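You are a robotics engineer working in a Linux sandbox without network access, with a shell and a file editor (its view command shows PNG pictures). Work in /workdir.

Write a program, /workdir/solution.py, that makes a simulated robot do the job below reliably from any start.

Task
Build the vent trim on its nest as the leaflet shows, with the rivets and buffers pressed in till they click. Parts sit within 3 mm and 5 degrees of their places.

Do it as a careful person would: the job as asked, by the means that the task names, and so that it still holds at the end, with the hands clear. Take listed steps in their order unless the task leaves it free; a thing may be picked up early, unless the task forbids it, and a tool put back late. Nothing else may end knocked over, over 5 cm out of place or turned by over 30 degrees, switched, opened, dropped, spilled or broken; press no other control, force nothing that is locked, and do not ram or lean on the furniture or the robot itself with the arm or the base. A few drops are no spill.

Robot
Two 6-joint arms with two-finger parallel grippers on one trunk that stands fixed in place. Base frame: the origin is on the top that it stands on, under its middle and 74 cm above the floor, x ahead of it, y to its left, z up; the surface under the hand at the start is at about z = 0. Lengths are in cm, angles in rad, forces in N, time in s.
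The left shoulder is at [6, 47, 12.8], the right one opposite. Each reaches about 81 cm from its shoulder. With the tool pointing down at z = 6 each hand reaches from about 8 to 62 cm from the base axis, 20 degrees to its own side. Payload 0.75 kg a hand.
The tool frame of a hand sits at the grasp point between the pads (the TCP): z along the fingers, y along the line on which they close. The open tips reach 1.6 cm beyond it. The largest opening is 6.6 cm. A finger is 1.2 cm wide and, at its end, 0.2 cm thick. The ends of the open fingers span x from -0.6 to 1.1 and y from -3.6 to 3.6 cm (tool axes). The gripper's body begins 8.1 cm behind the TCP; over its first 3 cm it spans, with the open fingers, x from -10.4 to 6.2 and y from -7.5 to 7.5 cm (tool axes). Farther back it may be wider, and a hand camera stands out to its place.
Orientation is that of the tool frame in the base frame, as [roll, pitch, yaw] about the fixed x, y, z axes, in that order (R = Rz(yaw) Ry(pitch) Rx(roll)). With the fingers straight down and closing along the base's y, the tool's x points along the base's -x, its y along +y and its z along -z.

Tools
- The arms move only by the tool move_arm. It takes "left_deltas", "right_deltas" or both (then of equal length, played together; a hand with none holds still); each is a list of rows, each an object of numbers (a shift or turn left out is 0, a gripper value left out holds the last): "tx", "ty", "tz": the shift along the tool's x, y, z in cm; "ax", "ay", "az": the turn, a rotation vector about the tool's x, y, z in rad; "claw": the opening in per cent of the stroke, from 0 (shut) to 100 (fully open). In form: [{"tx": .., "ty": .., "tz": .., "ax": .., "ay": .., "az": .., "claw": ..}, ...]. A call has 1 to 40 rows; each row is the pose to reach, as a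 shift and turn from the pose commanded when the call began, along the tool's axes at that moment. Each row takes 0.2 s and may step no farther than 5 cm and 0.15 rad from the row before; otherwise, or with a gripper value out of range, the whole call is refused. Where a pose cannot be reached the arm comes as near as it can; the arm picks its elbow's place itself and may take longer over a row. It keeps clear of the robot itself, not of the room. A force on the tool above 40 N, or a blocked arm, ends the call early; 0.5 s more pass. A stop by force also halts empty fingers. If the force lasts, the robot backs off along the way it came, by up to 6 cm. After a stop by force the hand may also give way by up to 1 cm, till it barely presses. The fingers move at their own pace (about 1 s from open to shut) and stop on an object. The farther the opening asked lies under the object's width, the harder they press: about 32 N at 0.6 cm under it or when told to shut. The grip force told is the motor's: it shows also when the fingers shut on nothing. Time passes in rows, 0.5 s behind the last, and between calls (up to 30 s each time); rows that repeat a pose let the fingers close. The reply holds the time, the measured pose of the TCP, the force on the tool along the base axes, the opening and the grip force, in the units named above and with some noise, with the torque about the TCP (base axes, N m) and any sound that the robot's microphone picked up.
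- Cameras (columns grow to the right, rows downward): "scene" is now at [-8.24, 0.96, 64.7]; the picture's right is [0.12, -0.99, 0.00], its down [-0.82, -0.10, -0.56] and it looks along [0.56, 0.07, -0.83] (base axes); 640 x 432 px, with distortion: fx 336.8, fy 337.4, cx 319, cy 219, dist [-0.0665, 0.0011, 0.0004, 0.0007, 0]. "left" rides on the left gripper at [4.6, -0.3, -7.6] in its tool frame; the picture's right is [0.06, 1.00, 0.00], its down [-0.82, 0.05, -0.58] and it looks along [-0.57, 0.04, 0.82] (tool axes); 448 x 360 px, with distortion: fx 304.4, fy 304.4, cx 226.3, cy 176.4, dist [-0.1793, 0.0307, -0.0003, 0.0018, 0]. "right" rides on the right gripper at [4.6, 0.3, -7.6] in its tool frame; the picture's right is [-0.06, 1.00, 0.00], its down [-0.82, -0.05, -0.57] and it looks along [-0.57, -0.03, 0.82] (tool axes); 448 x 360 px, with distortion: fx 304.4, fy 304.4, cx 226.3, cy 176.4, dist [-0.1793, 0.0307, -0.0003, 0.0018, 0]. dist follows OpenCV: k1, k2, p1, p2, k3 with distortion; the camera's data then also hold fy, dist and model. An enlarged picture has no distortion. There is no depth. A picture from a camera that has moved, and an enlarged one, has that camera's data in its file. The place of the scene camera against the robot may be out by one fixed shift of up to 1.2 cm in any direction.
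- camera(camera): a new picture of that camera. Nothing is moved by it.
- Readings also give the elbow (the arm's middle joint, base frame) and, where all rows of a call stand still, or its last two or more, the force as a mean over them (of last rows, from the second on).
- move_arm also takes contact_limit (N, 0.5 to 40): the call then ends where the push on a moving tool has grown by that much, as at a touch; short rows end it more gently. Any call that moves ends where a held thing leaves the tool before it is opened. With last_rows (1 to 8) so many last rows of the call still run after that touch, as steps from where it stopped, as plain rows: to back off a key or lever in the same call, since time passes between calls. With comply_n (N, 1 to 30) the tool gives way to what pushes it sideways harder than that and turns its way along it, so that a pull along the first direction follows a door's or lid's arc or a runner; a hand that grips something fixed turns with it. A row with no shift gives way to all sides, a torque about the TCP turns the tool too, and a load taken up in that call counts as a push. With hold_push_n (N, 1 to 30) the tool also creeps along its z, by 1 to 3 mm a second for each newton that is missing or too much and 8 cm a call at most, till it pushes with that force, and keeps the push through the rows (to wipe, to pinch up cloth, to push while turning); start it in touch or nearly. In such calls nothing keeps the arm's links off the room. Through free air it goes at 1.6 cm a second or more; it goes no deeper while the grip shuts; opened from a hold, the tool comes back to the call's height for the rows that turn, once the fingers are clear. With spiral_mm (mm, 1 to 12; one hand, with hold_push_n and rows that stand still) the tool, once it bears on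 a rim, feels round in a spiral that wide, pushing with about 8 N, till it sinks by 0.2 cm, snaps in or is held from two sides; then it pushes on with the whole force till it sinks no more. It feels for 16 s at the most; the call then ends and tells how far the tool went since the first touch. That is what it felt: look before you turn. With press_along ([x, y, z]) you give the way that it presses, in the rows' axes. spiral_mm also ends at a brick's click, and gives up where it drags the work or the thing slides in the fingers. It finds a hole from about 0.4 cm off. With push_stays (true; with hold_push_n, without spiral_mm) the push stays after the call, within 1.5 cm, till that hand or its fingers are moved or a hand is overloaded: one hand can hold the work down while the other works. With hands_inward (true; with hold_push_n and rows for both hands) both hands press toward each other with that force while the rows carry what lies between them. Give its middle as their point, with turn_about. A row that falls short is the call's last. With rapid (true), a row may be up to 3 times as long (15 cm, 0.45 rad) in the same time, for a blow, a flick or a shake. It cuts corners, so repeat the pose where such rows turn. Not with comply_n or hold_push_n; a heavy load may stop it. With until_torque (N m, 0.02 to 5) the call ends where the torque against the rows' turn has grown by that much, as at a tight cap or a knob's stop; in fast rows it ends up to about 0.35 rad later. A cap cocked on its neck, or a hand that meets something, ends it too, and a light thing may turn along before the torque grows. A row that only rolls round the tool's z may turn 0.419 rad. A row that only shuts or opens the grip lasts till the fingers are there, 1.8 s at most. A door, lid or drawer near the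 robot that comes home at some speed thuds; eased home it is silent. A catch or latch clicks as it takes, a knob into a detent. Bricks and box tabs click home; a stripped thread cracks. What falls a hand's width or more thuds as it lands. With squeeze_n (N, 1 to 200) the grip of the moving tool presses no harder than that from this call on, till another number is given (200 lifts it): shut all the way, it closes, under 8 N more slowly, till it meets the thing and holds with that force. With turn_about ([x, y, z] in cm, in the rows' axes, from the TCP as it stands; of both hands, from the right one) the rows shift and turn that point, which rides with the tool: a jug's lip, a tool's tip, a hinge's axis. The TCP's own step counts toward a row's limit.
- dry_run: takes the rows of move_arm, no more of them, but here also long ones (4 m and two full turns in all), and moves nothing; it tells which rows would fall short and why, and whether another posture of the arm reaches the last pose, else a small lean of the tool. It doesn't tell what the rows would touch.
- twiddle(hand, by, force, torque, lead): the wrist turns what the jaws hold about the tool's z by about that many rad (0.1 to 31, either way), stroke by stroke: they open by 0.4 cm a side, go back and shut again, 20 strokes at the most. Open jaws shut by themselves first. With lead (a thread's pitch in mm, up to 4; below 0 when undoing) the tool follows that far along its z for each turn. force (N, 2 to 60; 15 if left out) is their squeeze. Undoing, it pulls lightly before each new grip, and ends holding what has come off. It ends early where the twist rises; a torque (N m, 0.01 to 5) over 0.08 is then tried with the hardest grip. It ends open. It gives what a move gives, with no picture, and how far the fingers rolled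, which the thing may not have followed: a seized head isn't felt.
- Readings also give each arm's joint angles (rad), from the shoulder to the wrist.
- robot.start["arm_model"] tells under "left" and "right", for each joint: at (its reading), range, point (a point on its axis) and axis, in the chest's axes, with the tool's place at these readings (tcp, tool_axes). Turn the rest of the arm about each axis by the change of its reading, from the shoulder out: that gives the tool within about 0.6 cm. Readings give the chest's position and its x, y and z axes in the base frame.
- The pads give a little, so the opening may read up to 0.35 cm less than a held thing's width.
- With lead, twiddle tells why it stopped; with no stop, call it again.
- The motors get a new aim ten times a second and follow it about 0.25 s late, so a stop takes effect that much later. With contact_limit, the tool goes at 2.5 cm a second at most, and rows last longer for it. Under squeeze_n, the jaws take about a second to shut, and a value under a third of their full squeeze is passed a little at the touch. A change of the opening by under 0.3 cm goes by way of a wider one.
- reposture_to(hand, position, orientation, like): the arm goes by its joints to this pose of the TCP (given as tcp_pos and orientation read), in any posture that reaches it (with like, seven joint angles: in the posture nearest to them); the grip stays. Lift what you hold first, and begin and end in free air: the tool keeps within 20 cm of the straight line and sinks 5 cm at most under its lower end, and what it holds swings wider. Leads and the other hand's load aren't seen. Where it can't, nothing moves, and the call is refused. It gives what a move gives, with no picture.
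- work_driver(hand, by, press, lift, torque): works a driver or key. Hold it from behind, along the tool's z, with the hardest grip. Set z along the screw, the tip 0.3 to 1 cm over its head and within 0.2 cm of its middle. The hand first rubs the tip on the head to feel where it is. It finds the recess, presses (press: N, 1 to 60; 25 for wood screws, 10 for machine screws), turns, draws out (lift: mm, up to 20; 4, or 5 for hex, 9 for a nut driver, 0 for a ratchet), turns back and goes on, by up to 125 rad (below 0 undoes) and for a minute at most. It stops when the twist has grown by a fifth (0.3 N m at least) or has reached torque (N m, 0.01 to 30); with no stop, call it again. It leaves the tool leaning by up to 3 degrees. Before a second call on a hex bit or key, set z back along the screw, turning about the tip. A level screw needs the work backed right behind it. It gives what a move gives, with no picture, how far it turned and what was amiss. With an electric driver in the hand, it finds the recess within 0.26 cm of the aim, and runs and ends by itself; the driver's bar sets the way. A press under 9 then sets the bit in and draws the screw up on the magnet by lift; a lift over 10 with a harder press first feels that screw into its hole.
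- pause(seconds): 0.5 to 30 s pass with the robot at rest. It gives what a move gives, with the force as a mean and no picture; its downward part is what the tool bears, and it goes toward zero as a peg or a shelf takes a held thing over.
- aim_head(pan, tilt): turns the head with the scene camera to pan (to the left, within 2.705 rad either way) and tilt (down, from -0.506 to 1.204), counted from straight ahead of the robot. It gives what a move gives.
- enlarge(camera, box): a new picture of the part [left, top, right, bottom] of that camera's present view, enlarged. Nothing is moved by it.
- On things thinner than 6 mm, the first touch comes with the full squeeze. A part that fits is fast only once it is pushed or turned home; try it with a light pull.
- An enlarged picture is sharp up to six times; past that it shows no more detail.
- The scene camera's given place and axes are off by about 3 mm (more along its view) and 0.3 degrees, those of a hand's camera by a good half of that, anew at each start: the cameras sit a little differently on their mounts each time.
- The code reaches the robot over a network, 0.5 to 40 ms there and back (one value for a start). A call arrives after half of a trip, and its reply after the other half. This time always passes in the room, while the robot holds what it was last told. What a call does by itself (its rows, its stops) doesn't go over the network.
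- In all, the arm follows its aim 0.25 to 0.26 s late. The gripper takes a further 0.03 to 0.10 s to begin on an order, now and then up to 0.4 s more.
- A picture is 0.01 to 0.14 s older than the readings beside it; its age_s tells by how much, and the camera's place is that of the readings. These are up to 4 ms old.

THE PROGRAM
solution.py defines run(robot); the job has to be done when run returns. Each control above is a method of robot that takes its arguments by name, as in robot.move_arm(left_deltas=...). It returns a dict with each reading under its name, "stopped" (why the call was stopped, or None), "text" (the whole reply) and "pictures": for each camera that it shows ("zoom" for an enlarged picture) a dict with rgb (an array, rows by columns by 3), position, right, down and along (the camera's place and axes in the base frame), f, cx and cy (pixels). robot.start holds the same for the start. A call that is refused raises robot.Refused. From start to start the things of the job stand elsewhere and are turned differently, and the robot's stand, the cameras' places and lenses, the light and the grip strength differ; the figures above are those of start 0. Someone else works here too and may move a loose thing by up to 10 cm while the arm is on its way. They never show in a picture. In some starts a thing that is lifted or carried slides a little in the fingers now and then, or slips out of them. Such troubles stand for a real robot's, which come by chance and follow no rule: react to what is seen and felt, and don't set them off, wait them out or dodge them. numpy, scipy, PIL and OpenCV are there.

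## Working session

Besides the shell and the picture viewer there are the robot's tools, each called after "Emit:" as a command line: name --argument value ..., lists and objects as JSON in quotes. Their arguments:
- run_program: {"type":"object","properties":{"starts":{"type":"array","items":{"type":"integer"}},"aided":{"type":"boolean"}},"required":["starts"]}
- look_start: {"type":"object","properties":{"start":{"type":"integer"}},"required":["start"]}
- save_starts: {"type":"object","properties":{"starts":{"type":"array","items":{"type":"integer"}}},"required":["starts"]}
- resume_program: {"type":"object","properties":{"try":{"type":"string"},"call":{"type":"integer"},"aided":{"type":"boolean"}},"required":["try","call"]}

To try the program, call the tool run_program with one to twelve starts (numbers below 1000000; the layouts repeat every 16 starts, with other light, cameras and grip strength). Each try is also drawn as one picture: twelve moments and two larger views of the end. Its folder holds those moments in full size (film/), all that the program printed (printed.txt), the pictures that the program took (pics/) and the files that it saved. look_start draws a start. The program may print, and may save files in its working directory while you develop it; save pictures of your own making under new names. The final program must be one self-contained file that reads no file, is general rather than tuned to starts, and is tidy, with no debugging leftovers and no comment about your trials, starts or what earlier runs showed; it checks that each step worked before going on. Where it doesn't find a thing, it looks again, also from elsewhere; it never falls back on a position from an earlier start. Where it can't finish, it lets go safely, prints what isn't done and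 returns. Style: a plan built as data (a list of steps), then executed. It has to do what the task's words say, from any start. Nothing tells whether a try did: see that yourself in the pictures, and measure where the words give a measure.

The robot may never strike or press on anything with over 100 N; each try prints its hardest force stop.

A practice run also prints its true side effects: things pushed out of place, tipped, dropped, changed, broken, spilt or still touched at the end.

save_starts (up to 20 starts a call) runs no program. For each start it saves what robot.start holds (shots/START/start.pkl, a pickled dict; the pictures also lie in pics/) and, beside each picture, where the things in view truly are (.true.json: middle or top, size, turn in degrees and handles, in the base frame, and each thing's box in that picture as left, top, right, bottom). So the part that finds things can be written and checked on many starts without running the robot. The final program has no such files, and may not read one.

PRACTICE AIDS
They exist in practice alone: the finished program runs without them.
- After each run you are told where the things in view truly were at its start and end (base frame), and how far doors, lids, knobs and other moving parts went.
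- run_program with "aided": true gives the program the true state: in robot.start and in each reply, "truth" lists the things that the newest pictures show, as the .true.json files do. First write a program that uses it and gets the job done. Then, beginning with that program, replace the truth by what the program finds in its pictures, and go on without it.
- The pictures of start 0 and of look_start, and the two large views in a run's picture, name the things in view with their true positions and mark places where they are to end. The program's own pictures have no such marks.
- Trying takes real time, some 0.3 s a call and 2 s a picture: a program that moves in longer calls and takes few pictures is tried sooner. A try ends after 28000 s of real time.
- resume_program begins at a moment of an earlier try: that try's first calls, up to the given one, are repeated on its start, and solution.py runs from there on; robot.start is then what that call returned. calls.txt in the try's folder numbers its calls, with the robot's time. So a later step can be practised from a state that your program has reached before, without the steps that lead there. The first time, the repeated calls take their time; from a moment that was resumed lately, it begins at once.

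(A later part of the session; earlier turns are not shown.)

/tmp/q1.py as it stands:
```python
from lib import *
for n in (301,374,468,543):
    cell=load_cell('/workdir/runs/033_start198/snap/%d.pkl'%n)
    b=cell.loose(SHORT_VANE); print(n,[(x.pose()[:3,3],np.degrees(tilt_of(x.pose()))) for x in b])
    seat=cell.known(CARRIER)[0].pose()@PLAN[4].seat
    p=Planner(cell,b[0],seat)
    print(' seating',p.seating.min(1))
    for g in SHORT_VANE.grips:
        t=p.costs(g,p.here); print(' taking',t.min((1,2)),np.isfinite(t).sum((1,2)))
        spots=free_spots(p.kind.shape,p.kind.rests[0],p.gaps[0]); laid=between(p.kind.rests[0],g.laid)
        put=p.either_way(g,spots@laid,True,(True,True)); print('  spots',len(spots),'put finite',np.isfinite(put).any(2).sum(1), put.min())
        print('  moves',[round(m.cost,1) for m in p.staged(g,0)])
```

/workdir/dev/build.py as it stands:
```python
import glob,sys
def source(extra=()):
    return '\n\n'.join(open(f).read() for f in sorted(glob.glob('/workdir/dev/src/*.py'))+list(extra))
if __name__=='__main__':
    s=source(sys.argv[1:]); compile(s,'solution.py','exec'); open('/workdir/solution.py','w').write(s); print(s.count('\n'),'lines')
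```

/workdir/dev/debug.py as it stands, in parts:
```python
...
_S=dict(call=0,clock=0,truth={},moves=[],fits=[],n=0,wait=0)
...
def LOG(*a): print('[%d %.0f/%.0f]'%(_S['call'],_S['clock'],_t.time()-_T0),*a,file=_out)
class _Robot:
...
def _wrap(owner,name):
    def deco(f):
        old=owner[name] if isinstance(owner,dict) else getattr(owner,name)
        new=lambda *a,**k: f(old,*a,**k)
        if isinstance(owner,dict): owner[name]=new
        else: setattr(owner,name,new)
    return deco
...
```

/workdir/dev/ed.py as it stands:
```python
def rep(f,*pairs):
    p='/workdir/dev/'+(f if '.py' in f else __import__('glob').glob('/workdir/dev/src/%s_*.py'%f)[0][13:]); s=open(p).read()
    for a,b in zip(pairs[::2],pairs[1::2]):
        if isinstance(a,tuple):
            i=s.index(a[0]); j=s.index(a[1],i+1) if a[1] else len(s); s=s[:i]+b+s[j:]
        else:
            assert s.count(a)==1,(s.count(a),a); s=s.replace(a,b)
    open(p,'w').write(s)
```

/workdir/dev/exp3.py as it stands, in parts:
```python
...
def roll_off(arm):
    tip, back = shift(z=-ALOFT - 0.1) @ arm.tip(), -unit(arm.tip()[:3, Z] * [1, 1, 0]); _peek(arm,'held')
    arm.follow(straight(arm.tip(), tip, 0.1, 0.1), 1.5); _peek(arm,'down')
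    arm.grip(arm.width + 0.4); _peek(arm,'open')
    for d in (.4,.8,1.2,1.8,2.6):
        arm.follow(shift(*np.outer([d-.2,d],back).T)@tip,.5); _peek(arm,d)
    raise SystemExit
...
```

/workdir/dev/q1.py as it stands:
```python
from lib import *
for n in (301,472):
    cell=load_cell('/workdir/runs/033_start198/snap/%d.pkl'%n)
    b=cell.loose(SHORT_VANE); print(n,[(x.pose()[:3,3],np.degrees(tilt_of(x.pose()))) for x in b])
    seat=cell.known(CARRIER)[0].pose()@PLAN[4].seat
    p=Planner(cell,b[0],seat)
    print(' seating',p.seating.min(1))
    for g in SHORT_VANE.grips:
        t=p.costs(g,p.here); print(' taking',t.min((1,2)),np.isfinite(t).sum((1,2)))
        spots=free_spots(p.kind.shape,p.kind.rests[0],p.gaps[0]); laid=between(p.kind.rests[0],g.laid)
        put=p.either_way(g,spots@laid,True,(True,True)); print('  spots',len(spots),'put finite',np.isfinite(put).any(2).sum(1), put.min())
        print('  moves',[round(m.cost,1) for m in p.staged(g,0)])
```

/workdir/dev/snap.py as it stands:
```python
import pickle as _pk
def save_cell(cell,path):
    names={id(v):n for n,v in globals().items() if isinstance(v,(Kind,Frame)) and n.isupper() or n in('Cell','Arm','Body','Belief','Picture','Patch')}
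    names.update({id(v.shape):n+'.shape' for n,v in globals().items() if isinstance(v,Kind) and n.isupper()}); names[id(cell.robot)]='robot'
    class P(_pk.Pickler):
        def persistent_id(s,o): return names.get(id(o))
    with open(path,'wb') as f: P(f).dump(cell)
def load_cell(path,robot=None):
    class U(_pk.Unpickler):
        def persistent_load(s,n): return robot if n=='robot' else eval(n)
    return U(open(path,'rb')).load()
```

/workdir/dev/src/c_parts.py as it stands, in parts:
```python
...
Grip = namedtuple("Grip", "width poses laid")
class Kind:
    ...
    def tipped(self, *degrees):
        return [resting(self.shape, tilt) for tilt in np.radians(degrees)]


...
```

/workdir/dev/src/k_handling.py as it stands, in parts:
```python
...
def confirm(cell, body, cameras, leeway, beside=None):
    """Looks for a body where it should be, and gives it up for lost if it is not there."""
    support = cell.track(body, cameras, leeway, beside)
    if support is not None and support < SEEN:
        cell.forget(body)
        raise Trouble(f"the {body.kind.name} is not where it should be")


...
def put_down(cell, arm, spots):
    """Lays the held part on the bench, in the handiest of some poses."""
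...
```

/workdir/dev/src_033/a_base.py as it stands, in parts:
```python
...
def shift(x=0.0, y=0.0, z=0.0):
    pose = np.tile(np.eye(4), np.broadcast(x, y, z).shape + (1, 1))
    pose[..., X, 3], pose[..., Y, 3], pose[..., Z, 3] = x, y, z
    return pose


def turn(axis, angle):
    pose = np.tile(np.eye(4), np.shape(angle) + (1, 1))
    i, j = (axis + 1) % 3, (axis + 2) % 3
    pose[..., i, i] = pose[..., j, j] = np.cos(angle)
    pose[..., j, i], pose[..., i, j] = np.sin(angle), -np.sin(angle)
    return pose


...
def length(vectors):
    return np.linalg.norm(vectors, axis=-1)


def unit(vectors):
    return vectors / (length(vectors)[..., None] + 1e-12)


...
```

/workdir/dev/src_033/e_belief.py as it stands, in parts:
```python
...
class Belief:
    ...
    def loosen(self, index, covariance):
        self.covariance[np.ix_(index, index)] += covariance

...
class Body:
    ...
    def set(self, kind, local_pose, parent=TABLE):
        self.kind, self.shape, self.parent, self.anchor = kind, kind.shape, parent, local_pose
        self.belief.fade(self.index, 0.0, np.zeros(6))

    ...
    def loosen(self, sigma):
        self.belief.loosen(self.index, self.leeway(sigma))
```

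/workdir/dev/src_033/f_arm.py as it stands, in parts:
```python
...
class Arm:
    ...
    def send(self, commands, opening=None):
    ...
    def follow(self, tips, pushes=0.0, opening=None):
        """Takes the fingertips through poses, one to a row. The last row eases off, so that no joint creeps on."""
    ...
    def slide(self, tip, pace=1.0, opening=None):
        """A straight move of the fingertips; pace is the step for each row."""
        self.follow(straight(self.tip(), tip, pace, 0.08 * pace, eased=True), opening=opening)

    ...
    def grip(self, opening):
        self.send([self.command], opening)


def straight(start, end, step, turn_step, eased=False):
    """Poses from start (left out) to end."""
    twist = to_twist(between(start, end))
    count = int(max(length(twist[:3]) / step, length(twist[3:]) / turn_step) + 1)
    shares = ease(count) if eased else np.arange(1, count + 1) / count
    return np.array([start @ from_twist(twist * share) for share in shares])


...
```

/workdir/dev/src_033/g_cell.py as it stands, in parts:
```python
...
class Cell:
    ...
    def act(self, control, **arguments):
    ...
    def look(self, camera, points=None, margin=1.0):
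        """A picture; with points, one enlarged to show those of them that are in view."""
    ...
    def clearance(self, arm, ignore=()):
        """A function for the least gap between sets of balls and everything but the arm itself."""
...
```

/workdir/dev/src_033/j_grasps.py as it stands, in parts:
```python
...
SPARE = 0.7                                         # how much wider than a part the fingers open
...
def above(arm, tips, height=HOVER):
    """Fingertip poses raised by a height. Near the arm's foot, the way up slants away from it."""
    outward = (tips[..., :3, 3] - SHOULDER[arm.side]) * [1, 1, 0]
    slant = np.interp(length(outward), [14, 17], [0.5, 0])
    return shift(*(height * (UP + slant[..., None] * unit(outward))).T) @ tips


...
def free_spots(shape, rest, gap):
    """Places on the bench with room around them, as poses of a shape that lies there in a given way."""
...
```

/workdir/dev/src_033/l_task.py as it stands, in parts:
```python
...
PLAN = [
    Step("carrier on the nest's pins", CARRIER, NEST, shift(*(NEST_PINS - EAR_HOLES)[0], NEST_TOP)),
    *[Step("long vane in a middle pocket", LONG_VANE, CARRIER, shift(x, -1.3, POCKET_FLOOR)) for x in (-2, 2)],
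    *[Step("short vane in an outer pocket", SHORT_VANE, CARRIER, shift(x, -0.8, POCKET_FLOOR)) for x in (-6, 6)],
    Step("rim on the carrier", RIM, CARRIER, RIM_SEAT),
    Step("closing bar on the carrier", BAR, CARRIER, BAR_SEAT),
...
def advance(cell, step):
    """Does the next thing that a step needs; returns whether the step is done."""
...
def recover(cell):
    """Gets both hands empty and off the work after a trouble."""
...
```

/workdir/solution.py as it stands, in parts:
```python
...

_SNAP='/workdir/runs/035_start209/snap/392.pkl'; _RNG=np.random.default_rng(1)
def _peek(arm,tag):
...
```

```bash
cd /workdir/dev; export OMP_NUM_THREADS=1 OPENBLAS_NUM_THREADS=1; python3 - <<'E' && python3 build.py snap.py debug.py exp3.py && python3 q1.py | grep moves
from ed import rep
rep('c',('        for roll, across, higher in','\n\nclass Stud'),'''        for roll, across, tall in ((90, top, width), (180, width, top)):
            rolled = shift(z=top / 2) @ turn(Y, -np.radians(roll)) @ shift(z=0.27 - height - tall / 2)
            self.grips.append(Grip(across, rolled @ self.grips[0].poses, shift(z=ALOFT) @ self.tipped(roll - 51)[0]))
''','''NEST_PINS = ''','''ALOFT = 0.35                                        # the room that a finger under a tipped part needs to open
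NEST_PINS = ''')
rep('k',('def release(cell','    arm.slide(above(arm, arm.tip()))\n    confirm(cell, body, all'),'''def roll_off(arm):
    """Sets a tipped part on its edge and draws the lower finger out along the bench; the upper one rolls the part."""
    tip, back = shift(z=-ALOFT - 0.1) @ arm.tip(), -unit(arm.tip()[:3, Z] * [1, 1, 0])
    arm.follow(straight(arm.tip(), tip, 0.1, 0.1), 1.5)
    arm.grip(arm.width + 0.4)
    arm.follow(shift(*np.outer(np.linspace(0, 2.6, 14), back).T) @ tip, 0.5)


def release(cell, arm, parent, local_pose, sigma):
    """Lets the held part go, draws back, and checks that it has come to rest as expected."""
    body, arm.held = arm.held, None
    body.set(body.kind, local_pose, parent)
    body.loosen(sigma)
    if abs(arm.tip()[Z, Y]) > 0.65:
        roll_off(arm)
    else:
        arm.grip(arm.width + SPARE + 0.1)
''')
E
```

```text
2308 lines
  moves []
  moves [np.float64(2.8), np.float64(2.8), np.float64(2.8), np.float64(2.8), np.float64(2.8)]
  moves []
  moves []
  moves []
  moves [np.float64(12.8), np.float64(12.9), np.float64(13.1), np.float64(13.0), np.float64(12.8)]
```

Emit:
resume_program --try "035_start209" --call 396 --aided true

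```text
start 209: the program ran to its end; ended at 826 s after 36 calls; force stops 0; side effects: none; picture: runs/039_start209/film.png
truly, at the start (base frame, cm): trim carrier middle [25.5, 36.6, 0.9], turned 112.0 degrees; red rim middle [50.7, 27.8, 0.6], turned -108.0 degrees; closing bar middle [16.9, 10.4, 0.6], turned 37.0 degrees; short vane middle [12.0, -2.8, 0.8], turned 172.0 degrees; long vane middle [52.1, -42.6, 0.8], turned -96.0 degrees; long vane middle [11.6, -23.6, 0.8], turned 102.0 degrees; short vane middle [7.4, -30.5, 0.8], turned 105.0 degrees; push rivet middle [25.9, -20.5, 0.5], turned -84.0 degrees; push rivet middle [22.9, -12.1, 0.5], turned -162.0 degrees; push rivet middle [32.4, -25.0, 0.5], turned -166.0 degrees; push rivet middle [42.6, -21.7, 0.5], turned 175.0 degrees; push rivet middle [51.2, 8.1, 0.5], turned -154.0 degrees; push rivet middle [30.9, -33.4, 0.5], turned 134.0 degrees; rubber buffer middle [31.4, -38.3, 1.2], turned -82.0 degrees; rubber buffer middle [37.4, -40.5, 1.2], turned -30.0 degrees; rivet holder middle [46.3, -25.3, 0.8], turned -106.0 degrees
truly, at the end (base frame, cm): trim carrier middle [37.2, 1.0, 2.1], turned -90.0 degrees; red rim middle [50.7, 27.8, 0.6], turned -108.0 degrees; closing bar middle [7.4, 9.7, 0.8], turned -38.0 degrees; short vane middle [11.8, -2.9, 0.8], turned 172.0 degrees; long vane middle [52.1, -42.6, 0.8], turned -96.0 degrees; long vane middle [25.0, 15.4, 0.7], turned -180.0 degrees; short vane middle [7.4, -30.5, 0.8], turned 105.0 degrees; push rivet middle [25.9, -20.5, 0.5], turned -84.0 degrees; push rivet middle [22.9, -12.1, 0.5], turned -162.0 degrees; push rivet middle [32.4, -25.0, 0.5], turned -166.0 degrees; push rivet middle [42.6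, -21.7, 0.5], turned 175.0 degrees; push rivet middle [51.2, 8.1, 0.5], turned -154.0 degrees; push rivet middle [30.9, -33.4, 0.5], turned 134.0 degrees; rubber buffer middle [31.4, -38.3, 1.2], turned -82.0 degrees; rubber buffer middle [37.4, -40.5, 1.2], turned -30.0 degrees; rivet holder middle [46.3, -25.3, 0.8], turned -106.0 degrees
```

```bash
cd /workdir/dev; grep "PEEK\|plan\|TROUBLE" ../runs/039_start209/out.txt
```

```text
[5 780/20] == plan long vane cost 3.5 left w 1.5 lean 5 at [24.3  16.31  0.75] tilt 90.5 yaw -0.0 VIA [23.6  16.    0.77] tilt 39.0 yaw 0.0
[22 816/43] PEEK held [24.0, 15.5, 1.4] 38 tip [24.38 16.12  1.2 ] [-1.1, 1.0, 0.2]
[24 818/45] PEEK down [23.9, 15.4, 1.0] 38 tip [24.34 15.93  0.85] [-0.1, 0.7, 0.3]
[26 819/47] PEEK open [25.0, 15.4, 0.7] 90 tip [24.47 15.96  1.04] [0.2, -0.5, 1.5]
[28 820/48] PEEK 0.4 [25.0, 15.4, 0.7] 90 tip [24.32 16.06  1.01] [1.9, 0.6, 2.0]
[30 822/49] PEEK 0.8 [25.0, 15.4, 0.7] 90 tip [24.08 16.15  0.99] [1.8, -1.5, 1.5]
[32 823/51] PEEK 1.2 [25.0, 15.4, 0.7] 90 tip [23.74 16.14  0.99] [2.4, -0.7, 2.2]
[34 824/52] PEEK 1.8 [25.0, 15.4, 0.7] 90 tip [23.06 16.14  1.01] [1.4, 1.4, 2.3]
[36 826/53] PEEK 2.6 [25.0, 15.4, 0.7] 90 tip [22.2  16.07  1.02] [1.4, 0.9, 1.8]
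```

```bash
cd /workdir/dev; export OMP_NUM_THREADS=1 OPENBLAS_NUM_THREADS=1
cat > exp3.py <<'E'
_SNAP='/workdir/runs/035_start209/snap/392.pkl'; _RNG=np.random.default_rng(1); _V=list('BABABACC')
def _peek(arm,tag):
    cell=arm.cell; cell.look(arm.side)
    t=min((t for t in _S['truth'] if 'vane' in t['name'] or 'bar' in t['name']),key=lambda t:length(arm.tip()[:3,3]-t['centre'])); LOG('PEEK',tag,t['centre'],t['tilt'],'tip',arm.tip()[:3,3],arm.width)
@_wrap(Cell,'act')
def _(old,s,control,**k):
    late=_S.pop('late',None)
    if late:
        rows=list(k.values())[0]; rows[late]['claw']=rows[0].pop('claw')
    return old(s,control,**k)
def roll_off(arm):
    v='A' if _S.pop('knock',0) else _V.pop(0)
    tip, back = shift(z=-ALOFT - 0.1) @ arm.tip(), -unit(arm.tip()[:3, Z] * [1, 1, 0])
    if v=='B':
        arm.follow(straight(arm.tip(), tip, 0.1, 0.1), 1.5); _peek(arm,v+' down')
        arm.grip(arm.width + 0.31); _peek(arm,'open')
        arm.follow(shift(*np.outer(np.linspace(0, 2.6, 14), back).T) @ tip, 0.5)
    if v=='C':
        arm.follow(straight(arm.tip(), tip, 0.1, 0.1), 1.5); _peek(arm,v+' down')
        arm.grip(arm.width + 0.18); _peek(arm,'open')
        arm.follow(shift(*np.outer(np.linspace(0, 2.6, 14), back).T) @ tip, 0.5)
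    if v=='A':
        arm.follow(straight(arm.tip(), shift(*-2.5*back)@tip, .5, 0.1), 1.0); _peek(arm,v+' down'); _S['late']=2
        arm.follow(shift(*np.outer(np.linspace(-1.5, 2.5, 5), back).T) @ tip, 0.5, arm.width+.4)
    _peek(arm,v+' end')
def seat_part(cell,arm,base,seat):
    kind=arm.held.kind; _S['knock']=1
    spots=shift(z=ALOFT)@free_spots(kind.shape,kind.tipped(51)[0],cell.clearance(arm)); spots=spots[(spots[:,0,3]>18)&(_RNG.random(len(spots))<.4)]
    put_down(cell,arm,np.r_[spots,spots@kind.symmetries[1]])
def run(robot):
    try:
        cell=load_cell(_SNAP,_Robot(robot)); cell.act('pause',seconds=.5)
        while _V and _t.time()-_T0<480:
            cell.failures=[]
            try: advance(cell,PLAN[1])
            except Trouble: recover(cell)
    except SystemExit: pass
    except BaseException: print(_tb.format_exc()[-900:])
E
python3 build.py snap.py debug.py exp3.py
```

```text
2330 lines
```

Emit:
resume_program --try "035_start209" --call 396 --aided true

```text
start 209: the program ran to its end; ended at 1206 s after 246 calls; force stops 0; side effects: none; picture: runs/040_start209/film.png
truly, at the start (base frame, cm): trim carrier middle [25.5, 36.6, 0.9], turned 112.0 degrees; red rim middle [50.7, 27.8, 0.6], turned -108.0 degrees; closing bar middle [16.9, 10.4, 0.6], turned 37.0 degrees; short vane middle [12.0, -2.8, 0.8], turned 172.0 degrees; long vane middle [52.1, -42.6, 0.8], turned -96.0 degrees; long vane middle [11.6, -23.6, 0.8], turned 102.0 degrees; short vane middle [7.4, -30.5, 0.8], turned 105.0 degrees; push rivet middle [25.9, -20.5, 0.5], turned -84.0 degrees; push rivet middle [22.9, -12.1, 0.5], turned -162.0 degrees; push rivet middle [32.4, -25.0, 0.5], turned -166.0 degrees; push rivet middle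 [42.6, -21.7, 0.5], turned 175.0 degrees; push rivet middle [51.2, 8.1, 0.5], turned -154.0 degrees; push rivet middle [30.9, -33.4, 0.5], turned 134.0 degrees; rubber buffer middle [31.4, -38.3, 1.2], turned -82.0 degrees; rubber buffer middle [37.4, -40.5, 1.2], turned -30.0 degrees; rivet holder middle [46.3, -25.3, 0.8], turned -106.0 degrees
truly, at the end (base frame, cm): trim carrier middle [37.2, 1.0, 2.1], turned -90.0 degrees; red rim middle [50.7, 27.8, 0.6], turned -108.0 degrees; closing bar middle [6.6, 9.5, 0.8], turned -39.0 degrees; short vane middle [11.8, -2.9, 0.8], turned 172.0 degrees; long vane middle [52.1, -42.6, 0.8], turned -96.0 degrees; long vane middle [19.3, 11.1, 0.8], turned 58.0 degrees; short vane middle [7.4, -30.5, 0.8], turned 105.0 degrees; push rivet middle [25.9, -20.5, 0.5], turned -84.0 degrees; push rivet middle [22.9, -12.1, 0.5], turned -162.0 degrees; push rivet middle [32.4, -25.0, 0.5], turned -166.0 degrees; push rivet middle [42.6, -21.7, 0.5], turned 175.0 degrees; push rivet middle [51.2, 8.1, 0.5], turned -154.0 degrees; push rivet middle [30.9, -33.4, 0.5], turned 134.0 degrees; rubber buffer middle [31.4, -38.3, 1.2], turned -82.0 degrees; rubber buffer middle [37.4, -40.5, 1.2], turned -30.0 degrees; rivet holder middle [46.3, -25.3, 0.8], turned -106.0 degrees
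```

```bash
cd /workdir/dev; grep "PEEK\|plan\|TROUBLE" ../runs/040_start209/out.txt | cut -c1-120
```

```text
[5 780/19] == plan long vane cost 3.5 left w 1.5 lean 5 at [24.29 16.32  0.75] tilt 90.0 yaw -0.0 VIA [23.6  16.    0.77
[24 820/55] PEEK B down [23.8, 15.4, 1.0] 39 tip [24.3  15.98  0.85] 1.4
[26 822/57] PEEK open [24.4, 15.4, 0.9] 73 tip [24.45 16.01  1.08] 1.82
[28 825/62] PEEK B end [21.9, 15.1, 0.9] 72 tip [22.   15.73  1.03] 1.85
[30 827/63] TROUBLE stopped in row 4 (left hand): the held thing left the tool; the commanded pose is now the measured o
[31 829/66] == plan long vane cost 0.5 left w 1.4 lean 5 at [23.57 15.96 -0.  ] tilt 0.0 yaw 0.0 
[34 833/70] TROUBLE the long vane is not where it should be
[39 840/90] == plan long vane cost 3.5 left w 1.5 lean 5 at [21.93 15.86  0.75] tilt 90.1 yaw 0.8 VIA [23.6  12.    0.77
[59 880/125] PEEK A down [26.0, 11.6, 1.1] 38 tip [26.47 12.22  0.85] 1.4
[61 882/127] PEEK A end [26.3, 11.8, 0.7] 90 tip [22.76 12.28  1.  ] 1.71
[65 884/132] TROUBLE the long vane is not where it should be
[69 891/160] == plan long vane cost 10.3 left w 1.5 lean -10 at [25.83 12.54  0.84] tilt 96.3 yaw 0.2 VIA [20.34 12.2   
[82 934/189] TROUBLE the fingers have not got the long vane
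[83 937/195] == plan long vane cost 10.2 left w 1.5 lean 5 at [25.5  12.54  0.84] tilt 96.3 yaw 0.7 VIA [23.6  12.    0.
[102 970/228] PEEK B down [23.8, 11.5, 1.1] 41 tip [24.27 12.07  0.9 ] 1.4
[104 972/229] PEEK open [24.7, 11.5, 0.7] 90 tip [24.4  12.04  1.03] 1.71
[106 976/234] PEEK B end [24.7, 11.5, 0.7] 90 tip [22.5  12.11  0.98] 1.65
[110 978/238] TROUBLE the long vane is not where it should be
[115 986/260] == plan long vane cost 3.5 left w 1.5 lean 5 at [24.19 12.21  0.74] tilt 89.5 yaw 0.1 VIA [23.6  12.    0.
[132 1024/290] PEEK A down [26.1, 11.7, 1.0] 39 tip [26.5  12.23  0.83] 1.4
[134 1026/292] PEEK A end [26.4, 11.9, 0.7] 90 tip [22.67 12.37  1.01] 1.71
[138 1028/297] TROUBLE the long vane is not where it should be
[143 1036/328] == plan long vane cost 10.2 left w 1.5 lean 15 at [25.8  12.6   0.81] tilt 89.8 yaw 0.4 VIA [20.2  12.34 
[163 1092/372] PEEK B down [19.8, 11.2, 1.0] 39 tip [19.82 11.79  0.92] 1.4
[165 1094/374] PEEK open [19.6, 10.8, 0.9] 64 tip [19.76 11.63  1.15] 1.78
[167 1097/379] PEEK B end [20.5, 11.8, 0.8] 0 tip [21.62 13.48  0.99] 1.68
[171 1100/384] == plan long vane cost 0.5 left w 1.4 lean 5 at [20.67 12.49  0.  ] tilt 0.0 yaw -119.2 
[187 1125/411] PEEK A down [25.9, 11.7, 1.0] 51 tip [26.28 12.24  0.82] 1.33
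[189 1127/413] PEEK A end [22.0, 11.3, 0.9] 70 tip [21.94 11.85  0.98] 1.71
[193 1129/418] TROUBLE the long vane is not where it should be
[198 1139/433] == plan long vane cost 0.5 left w 1.4 lean 5 at [23.45 12.01  0.  ] tilt 0.0 yaw 179.6 
[215 1165/460] PEEK A down [26.3, 11.8, 1.0] 50 tip [26.68 12.41  0.91] 1.33
[217 1167/462] PEEK A end [24.1, 11.8, 0.7] 90 tip [22.   12.    1.01] 1.71
[221 1169/472] == plan long vane cost 3.6 left w 1.5 lean 5 at [25.   12.49  0.7 ] tilt 90.0 yaw -178.8 VIA [20.2  12.34
[240 1202/502] PEEK A down [18.7, 9.6, 1.0] 39 tip [18.79  9.99  0.82] 1.4
[242 1204/504] PEEK A end [19.3, 11.1, 0.8] 0 tip [20.88 13.72  0.92] 1.71
```

```bash
cd /workdir/dev; export OMP_NUM_THREADS=1 OPENBLAS_NUM_THREADS=1; python3 - <<'E'
from ed import rep
rep('c','z=0.27 - height','z=0.5 - height','ALOFT = 0.35 ','ALOFT = 0.25 ','roll - 51','roll - 52')
rep('f','def send(self, commands, opening=None):','def send(self, commands, opening=None, at_row=0):','rows[0]["claw"]','rows[at_row]["claw"]',
'def follow(self, tips, pushes=0.0, opening=None):','def follow(self, tips, pushes=0.0, opening=None, at_row=0):','0.0, push)], opening)','0.0, push)], opening, at_row)')
rep('k',('def roll_off(arm','\n\ndef release'),'''def roll_off(arm):
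    """Draws a tipped part's edge back over the bench and lets go on the way, so that the part rolls after the hand."""
    back = -unit(arm.tip()[:3, Z] * [1, 1, 0])
    way = shift(*np.outer(np.linspace(-2.8, 2.1, 8), back).T) @ arm.tip()
    arm.slide(shift(z=0.3) @ way[0])
    arm.follow(shift(z=-ALOFT - 0.1) @ way[[0, 0, *range(8)]], 2.0, arm.width + SPARE, at_row=7)
''')
E
cat > exp3.py <<'E'
_SNAP='/workdir/runs/035_start209/snap/392.pkl'; _RNG=np.random.default_rng(1)
def _peek(arm,tag):
    cell=arm.cell; cell.look(arm.side)
    t=min((t for t in _S['truth'] if 'vane' in t['name'] or 'bar' in t['name']),key=lambda t:length(arm.tip()[:3,3]-t['centre'])); LOG('PEEK',tag,t['centre'],t['tilt'],'tip',arm.tip()[:3,3],arm.width)
@_wrap(globals(),'roll_off')
def _(old,arm): _peek(arm,'from'); old(arm); _peek(arm,'  to')
def seat_part(cell,arm,base,seat):
    kind=arm.held.kind
    spots=shift(z=ALOFT)@free_spots(kind.shape,kind.tipped(51)[0],cell.clearance(arm)); spots=spots[(spots[:,0,3]>18)&(_RNG.random(len(spots))<.2)]
    put_down(cell,arm,np.r_[spots,spots@kind.symmetries[1]])
@_wrap(globals(),'free_spots')
def _(old,*a):
    s=old(*a); _S['n']+=1; return s if _S['n']<4 else s[_RNG.random(len(s))<.3]
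def run(robot):
    try:
        cell=load_cell(_SNAP,_Robot(robot)); cell.act('pause',seconds=.5)
        while _t.time()-_T0<480:
            cell.failures=[]
            try: advance(cell,PLAN[1])
            except Trouble: recover(cell)
    except SystemExit: pass
    except BaseException: print(_tb.format_exc()[-900:])
E
python3 build.py snap.py debug.py exp3.py
```

```text
2314 lines
```

Emit:
resume_program --try "035_start209" --call 396 --aided true

```text
start 209: the program ran to its end; ended at 1236 s after 296 calls; force stops 0; side effects: none; picture: runs/041_start209/film.png
truly, at the start (base frame, cm): trim carrier middle [25.5, 36.6, 0.9], turned 112.0 degrees; red rim middle [50.7, 27.8, 0.6], turned -108.0 degrees; closing bar middle [16.9, 10.4, 0.6], turned 37.0 degrees; short vane middle [12.0, -2.8, 0.8], turned 172.0 degrees; long vane middle [52.1, -42.6, 0.8], turned -96.0 degrees; long vane middle [11.6, -23.6, 0.8], turned 102.0 degrees; short vane middle [7.4, -30.5, 0.8], turned 105.0 degrees; push rivet middle [25.9, -20.5, 0.5], turned -84.0 degrees; push rivet middle [22.9, -12.1, 0.5], turned -162.0 degrees; push rivet middle [32.4, -25.0, 0.5], turned -166.0 degrees; push rivet middle [42.6, -21.7, 0.5], turned 175.0 degrees; push rivet middle [51.2, 8.1, 0.5], turned -154.0 degrees; push rivet middle [30.9, -33.4, 0.5], turned 134.0 degrees; rubber buffer middle [31.4, -38.3, 1.2], turned -82.0 degrees; rubber buffer middle [37.4, -40.5, 1.2], turned -30.0 degrees; rivet holder middle [46.3, -25.3, 0.8], turned -106.0 degrees
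truly, at the end (base frame, cm): trim carrier middle [37.2, 1.0, 2.1], turned -90.0 degrees; red rim middle [50.7, 27.8, 0.6], turned -108.0 degrees; closing bar middle [5.9, 8.8, 0.8], turned -41.0 degrees; short vane middle [11.8, -2.9, 0.8], turned 172.0 degrees; long vane middle [52.1, -42.6, 0.8], turned -96.0 degrees; long vane middle [35.7, 27.1, 0.8], turned 28.0 degrees; short vane middle [7.4, -30.5, 0.8], turned 105.0 degrees; push rivet middle [25.9, -20.5, 0.5], turned -84.0 degrees; push rivet middle [22.9, -12.1, 0.5], turned -162.0 degrees; push rivet middle [32.4, -25.0, 0.5], turned -166.0 degrees; push rivet middle [42.6, -21.7, 0.5], turned 175.0 degrees; push rivet middle [51.2, 8.1, 0.5], turned -154.0 degrees; push rivet middle [30.9, -33.4, 0.5], turned 134.0 degrees; rubber buffer middle [31.4, -38.3, 1.2], turned -82.0 degrees; rubber buffer middle [37.4, -40.5, 1.2], turned -30.0 degrees; rivet holder middle [46.3, -25.3, 0.8], turned -106.0 degrees
```

```bash
cd /workdir/dev; grep "PEEK\|plan\|TROUBLE" ../runs/041_start209/out.txt | cut -c1-110
```

```text
[5 780/27] == plan long vane cost 3.3 left w 1.5 lean 5 at [24.29 16.32  0.74] tilt 89.8 yaw -0.0 VIA [23.61 1
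[22 824/60] PEEK from [23.9, 15.5, 1.3] 38 tip [24.24 16.04  1.28] 1.4
[25 830/67] PEEK   to [24.0, 15.7, 0.8] 0 tip [22.86 16.24  1.1 ] 1.99
[29 832/73] == plan long vane cost 0.5 left w 1.4 lean 5 at [24.19 16.29  0.  ] tilt 0.0 yaw -0.3 
[44 855/98] PEEK from [19.8, 15.3, 1.4] 52 tip [20.13 16.12  1.3 ] 1.33
[47 860/101] PEEK   to [19.7, 15.3, 0.7] 90 tip [18.67 15.57  1.13] 1.96
[51 862/110] == plan long vane cost 3.3 left w 1.5 lean 5 at [20.48 16.37  0.7 ] tilt 90.0 yaw -150.4 VIA [20.
[66 889/135] PEEK from [19.7, 15.4, 1.4] 38 tip [19.96 15.84  1.29] 1.4
[69 894/141] PEEK   to [20.5, 16.4, 0.8] 0 tip [20.96 17.31  1.07] 1.99
[73 896/145] == plan long vane cost 0.5 left w 1.4 lean 5 at [20.73 17.09  0.  ] tilt 0.0 yaw -120.7 
[91 926/175] PEEK from [20.1, 23.6, 1.2] 53 tip [20.28 24.4   1.07] 1.33
[94 931/182] PEEK   to [20.4, 24.2, 0.8] 0 tip [19.5  23.38  1.06] 1.85
[97 933/187] TROUBLE the long vane is not where it should be
[102 941/196] == plan long vane cost 0.5 left w 1.4 lean 5 at [20.52 24.86  0.  ] tilt 0.0 yaw 61.3 
[119 970/224] PEEK from [20.0, 31.4, 1.3] 52 tip [19.87 32.22  1.14] 1.33
[122 975/230] PEEK   to [20.1, 31.5, 0.7] 90 tip [20.67 30.57  1.03] 1.96
[126 977/238] == plan long vane cost 3.5 left w 1.5 lean 5 at [19.78 32.76  0.69] tilt 90.0 yaw -59.9 VIA [28.
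[143 1007/266] PEEK from [27.7, 23.3, 1.4] 38 tip [27.79 23.84  1.26] 1.4
[146 1012/270] PEEK   to [28.0, 23.9, 0.8] 0 tip [28.94 25.43  1.05] 2.06
[150 1014/274] == plan long vane cost 0.5 left w 1.4 lean 5 at [28.11 24.6  -0.  ] tilt 0.0 yaw -119.5 
[165 1035/298] PEEK from [23.9, 23.5, 1.4] 50 tip [24.2  23.96  1.2 ] 1.33
[168 1040/301] PEEK   to [23.6, 23.6, 0.7] 90 tip [22.42 23.93  1.02] 1.96
[172 1042/310] == plan long vane cost 3.4 left w 1.5 lean 5 at [24.36 24.17  0.71] tilt 90.0 yaw -179.9 VIA [3
[187 1066/334] PEEK from [31.8, 23.3, 1.3] 38 tip [31.81 23.89  1.17] 1.4
[190 1071/341] PEEK   to [32.0, 23.7, 0.8] 0 tip [32.8  25.43  1.02] 2.03
[194 1074/346] == plan long vane cost 0.5 left w 1.4 lean 5 at [32.14 24.44  0.  ] tilt 0.0 yaw -119.6 
[210 1099/371] PEEK from [31.9, 23.3, 1.4] 52 tip [32.03 24.22  1.25] 1.33
[213 1104/379] PEEK   to [33.5, 24.9, 0.8] 0 tip [31.03 22.95  1.06] 1.96
[217 1106/384] TROUBLE the long vane is not where it should be
[222 1115/392] == plan long vane cost 0.5 left w 1.4 lean 5 at [33.57 25.61  0.  ] tilt 0.0 yaw 59.9 
[240 1144/418] PEEK from [35.8, 27.3, 1.4] 52 tip [36.03 27.75  1.2 ] 1.33
[243 1149/422] PEEK   to [35.6, 25.8, 0.8] 0 tip [36.11 29.62  0.98] 1.96
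[247 1151/430] == plan long vane cost 3.3 left w 1.5 lean 5 at [35.75 25.87  0.7 ] tilt 90.0 yaw 89.2 VIA [36.
[262 1179/459] PEEK from [36.1, 23.5, 1.5] 52 tip [36.15 24.21  1.39] 1.33
[265 1184/464] PEEK   to [36.3, 23.7, 0.7] 90 tip [37.31 26.15  1.02] 2.03
[269 1186/468] TROUBLE the long vane is not where it should be
[274 1194/486] == plan long vane cost 3.3 left w 1.5 lean 5 at [35.99 23.85  0.73] tilt 90.3 yaw 54.7 VIA [35.
[290 1229/509] PEEK from [36.1, 27.4, 1.4] 38 tip [36.17 28.08  1.41] 1.4
[293 1234/513] PEEK   to [35.7, 27.1, 0.8] 0 tip [34.47 26.86  1.05] 2.06
```

```bash
cd /workdir/dev; export OMP_NUM_THREADS=1 OPENBLAS_NUM_THREADS=1; python3 - <<'E'
from ed import rep
rep('l','ATTEMPTS = 14','ATTEMPTS = 18')
rep('f','''    def send(self, commands, opening=None, at_row=0):
''','''    def send(self, commands, opening=None, at_row=0):
        """Plays commanded poses as rows; the fingers get their order at one of them."""
''')
E
python3 build.py; awk 'length>120' ../solution.py; python3 -m pyflakes ../solution.py 2>&1 | head; python3 q1.py | grep "moves \[n"; cp -r src src_042; python3 build.py snap.py debug.py; cat sm.py | head -30
```

```text
2149 lines
python3.13: No module named pyflakes
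  moves [np.float64(2.5), np.float64(2.6), np.float64(2.6), np.float64(2.6), np.float64(2.6)]
  moves [np.float64(11.8), np.float64(12.0), np.float64(12.1), np.float64(12.0), np.float64(12.2)]
2291 lines
import glob,re,sys,collections
for f in sorted(glob.glob('/workdir/runs/%s*/out.txt'%sys.argv[1])):
    L=open(f).read().split('\n'); tries=collections.Counter(); kind=None; out=[]; costs=[]; inseat=False
    for l in L:
        m=re.search(r'== plan (.*?) cost (\S+)',l)
        if m: kind=m[1].split()[-1]; costs.append((float(m[2]),kind,l.split()[0][1:]))
        if '== ' in l: inseat='seat_part' in l
        m=re.search(r'move (.) (\d+) to \[\s*(\S+)\s+(\S+)\s+(\S+)\s*\]',l)
        if m and inseat and int(m[2])>=22 and float(m[5])<4.5: tries[kind]+=1
        if '== press' in l: tries['press']+=1
        if 'VIA' in l: tries['via']+=1
        if '== overview' in l or '== comb' in l: tries[l.split()[-1]]+=1
        if 'TROUBLE' in l: out.append(l[:110])
    print(f.split('start')[1][:-8],dict(tries),'snaps',sum('snap' in l for l in L if 'TEXT' in l),'cost',[c for c in costs if c[0]>6],L[-2][:18]); [print('    ',o) for o in out[:8]]
```

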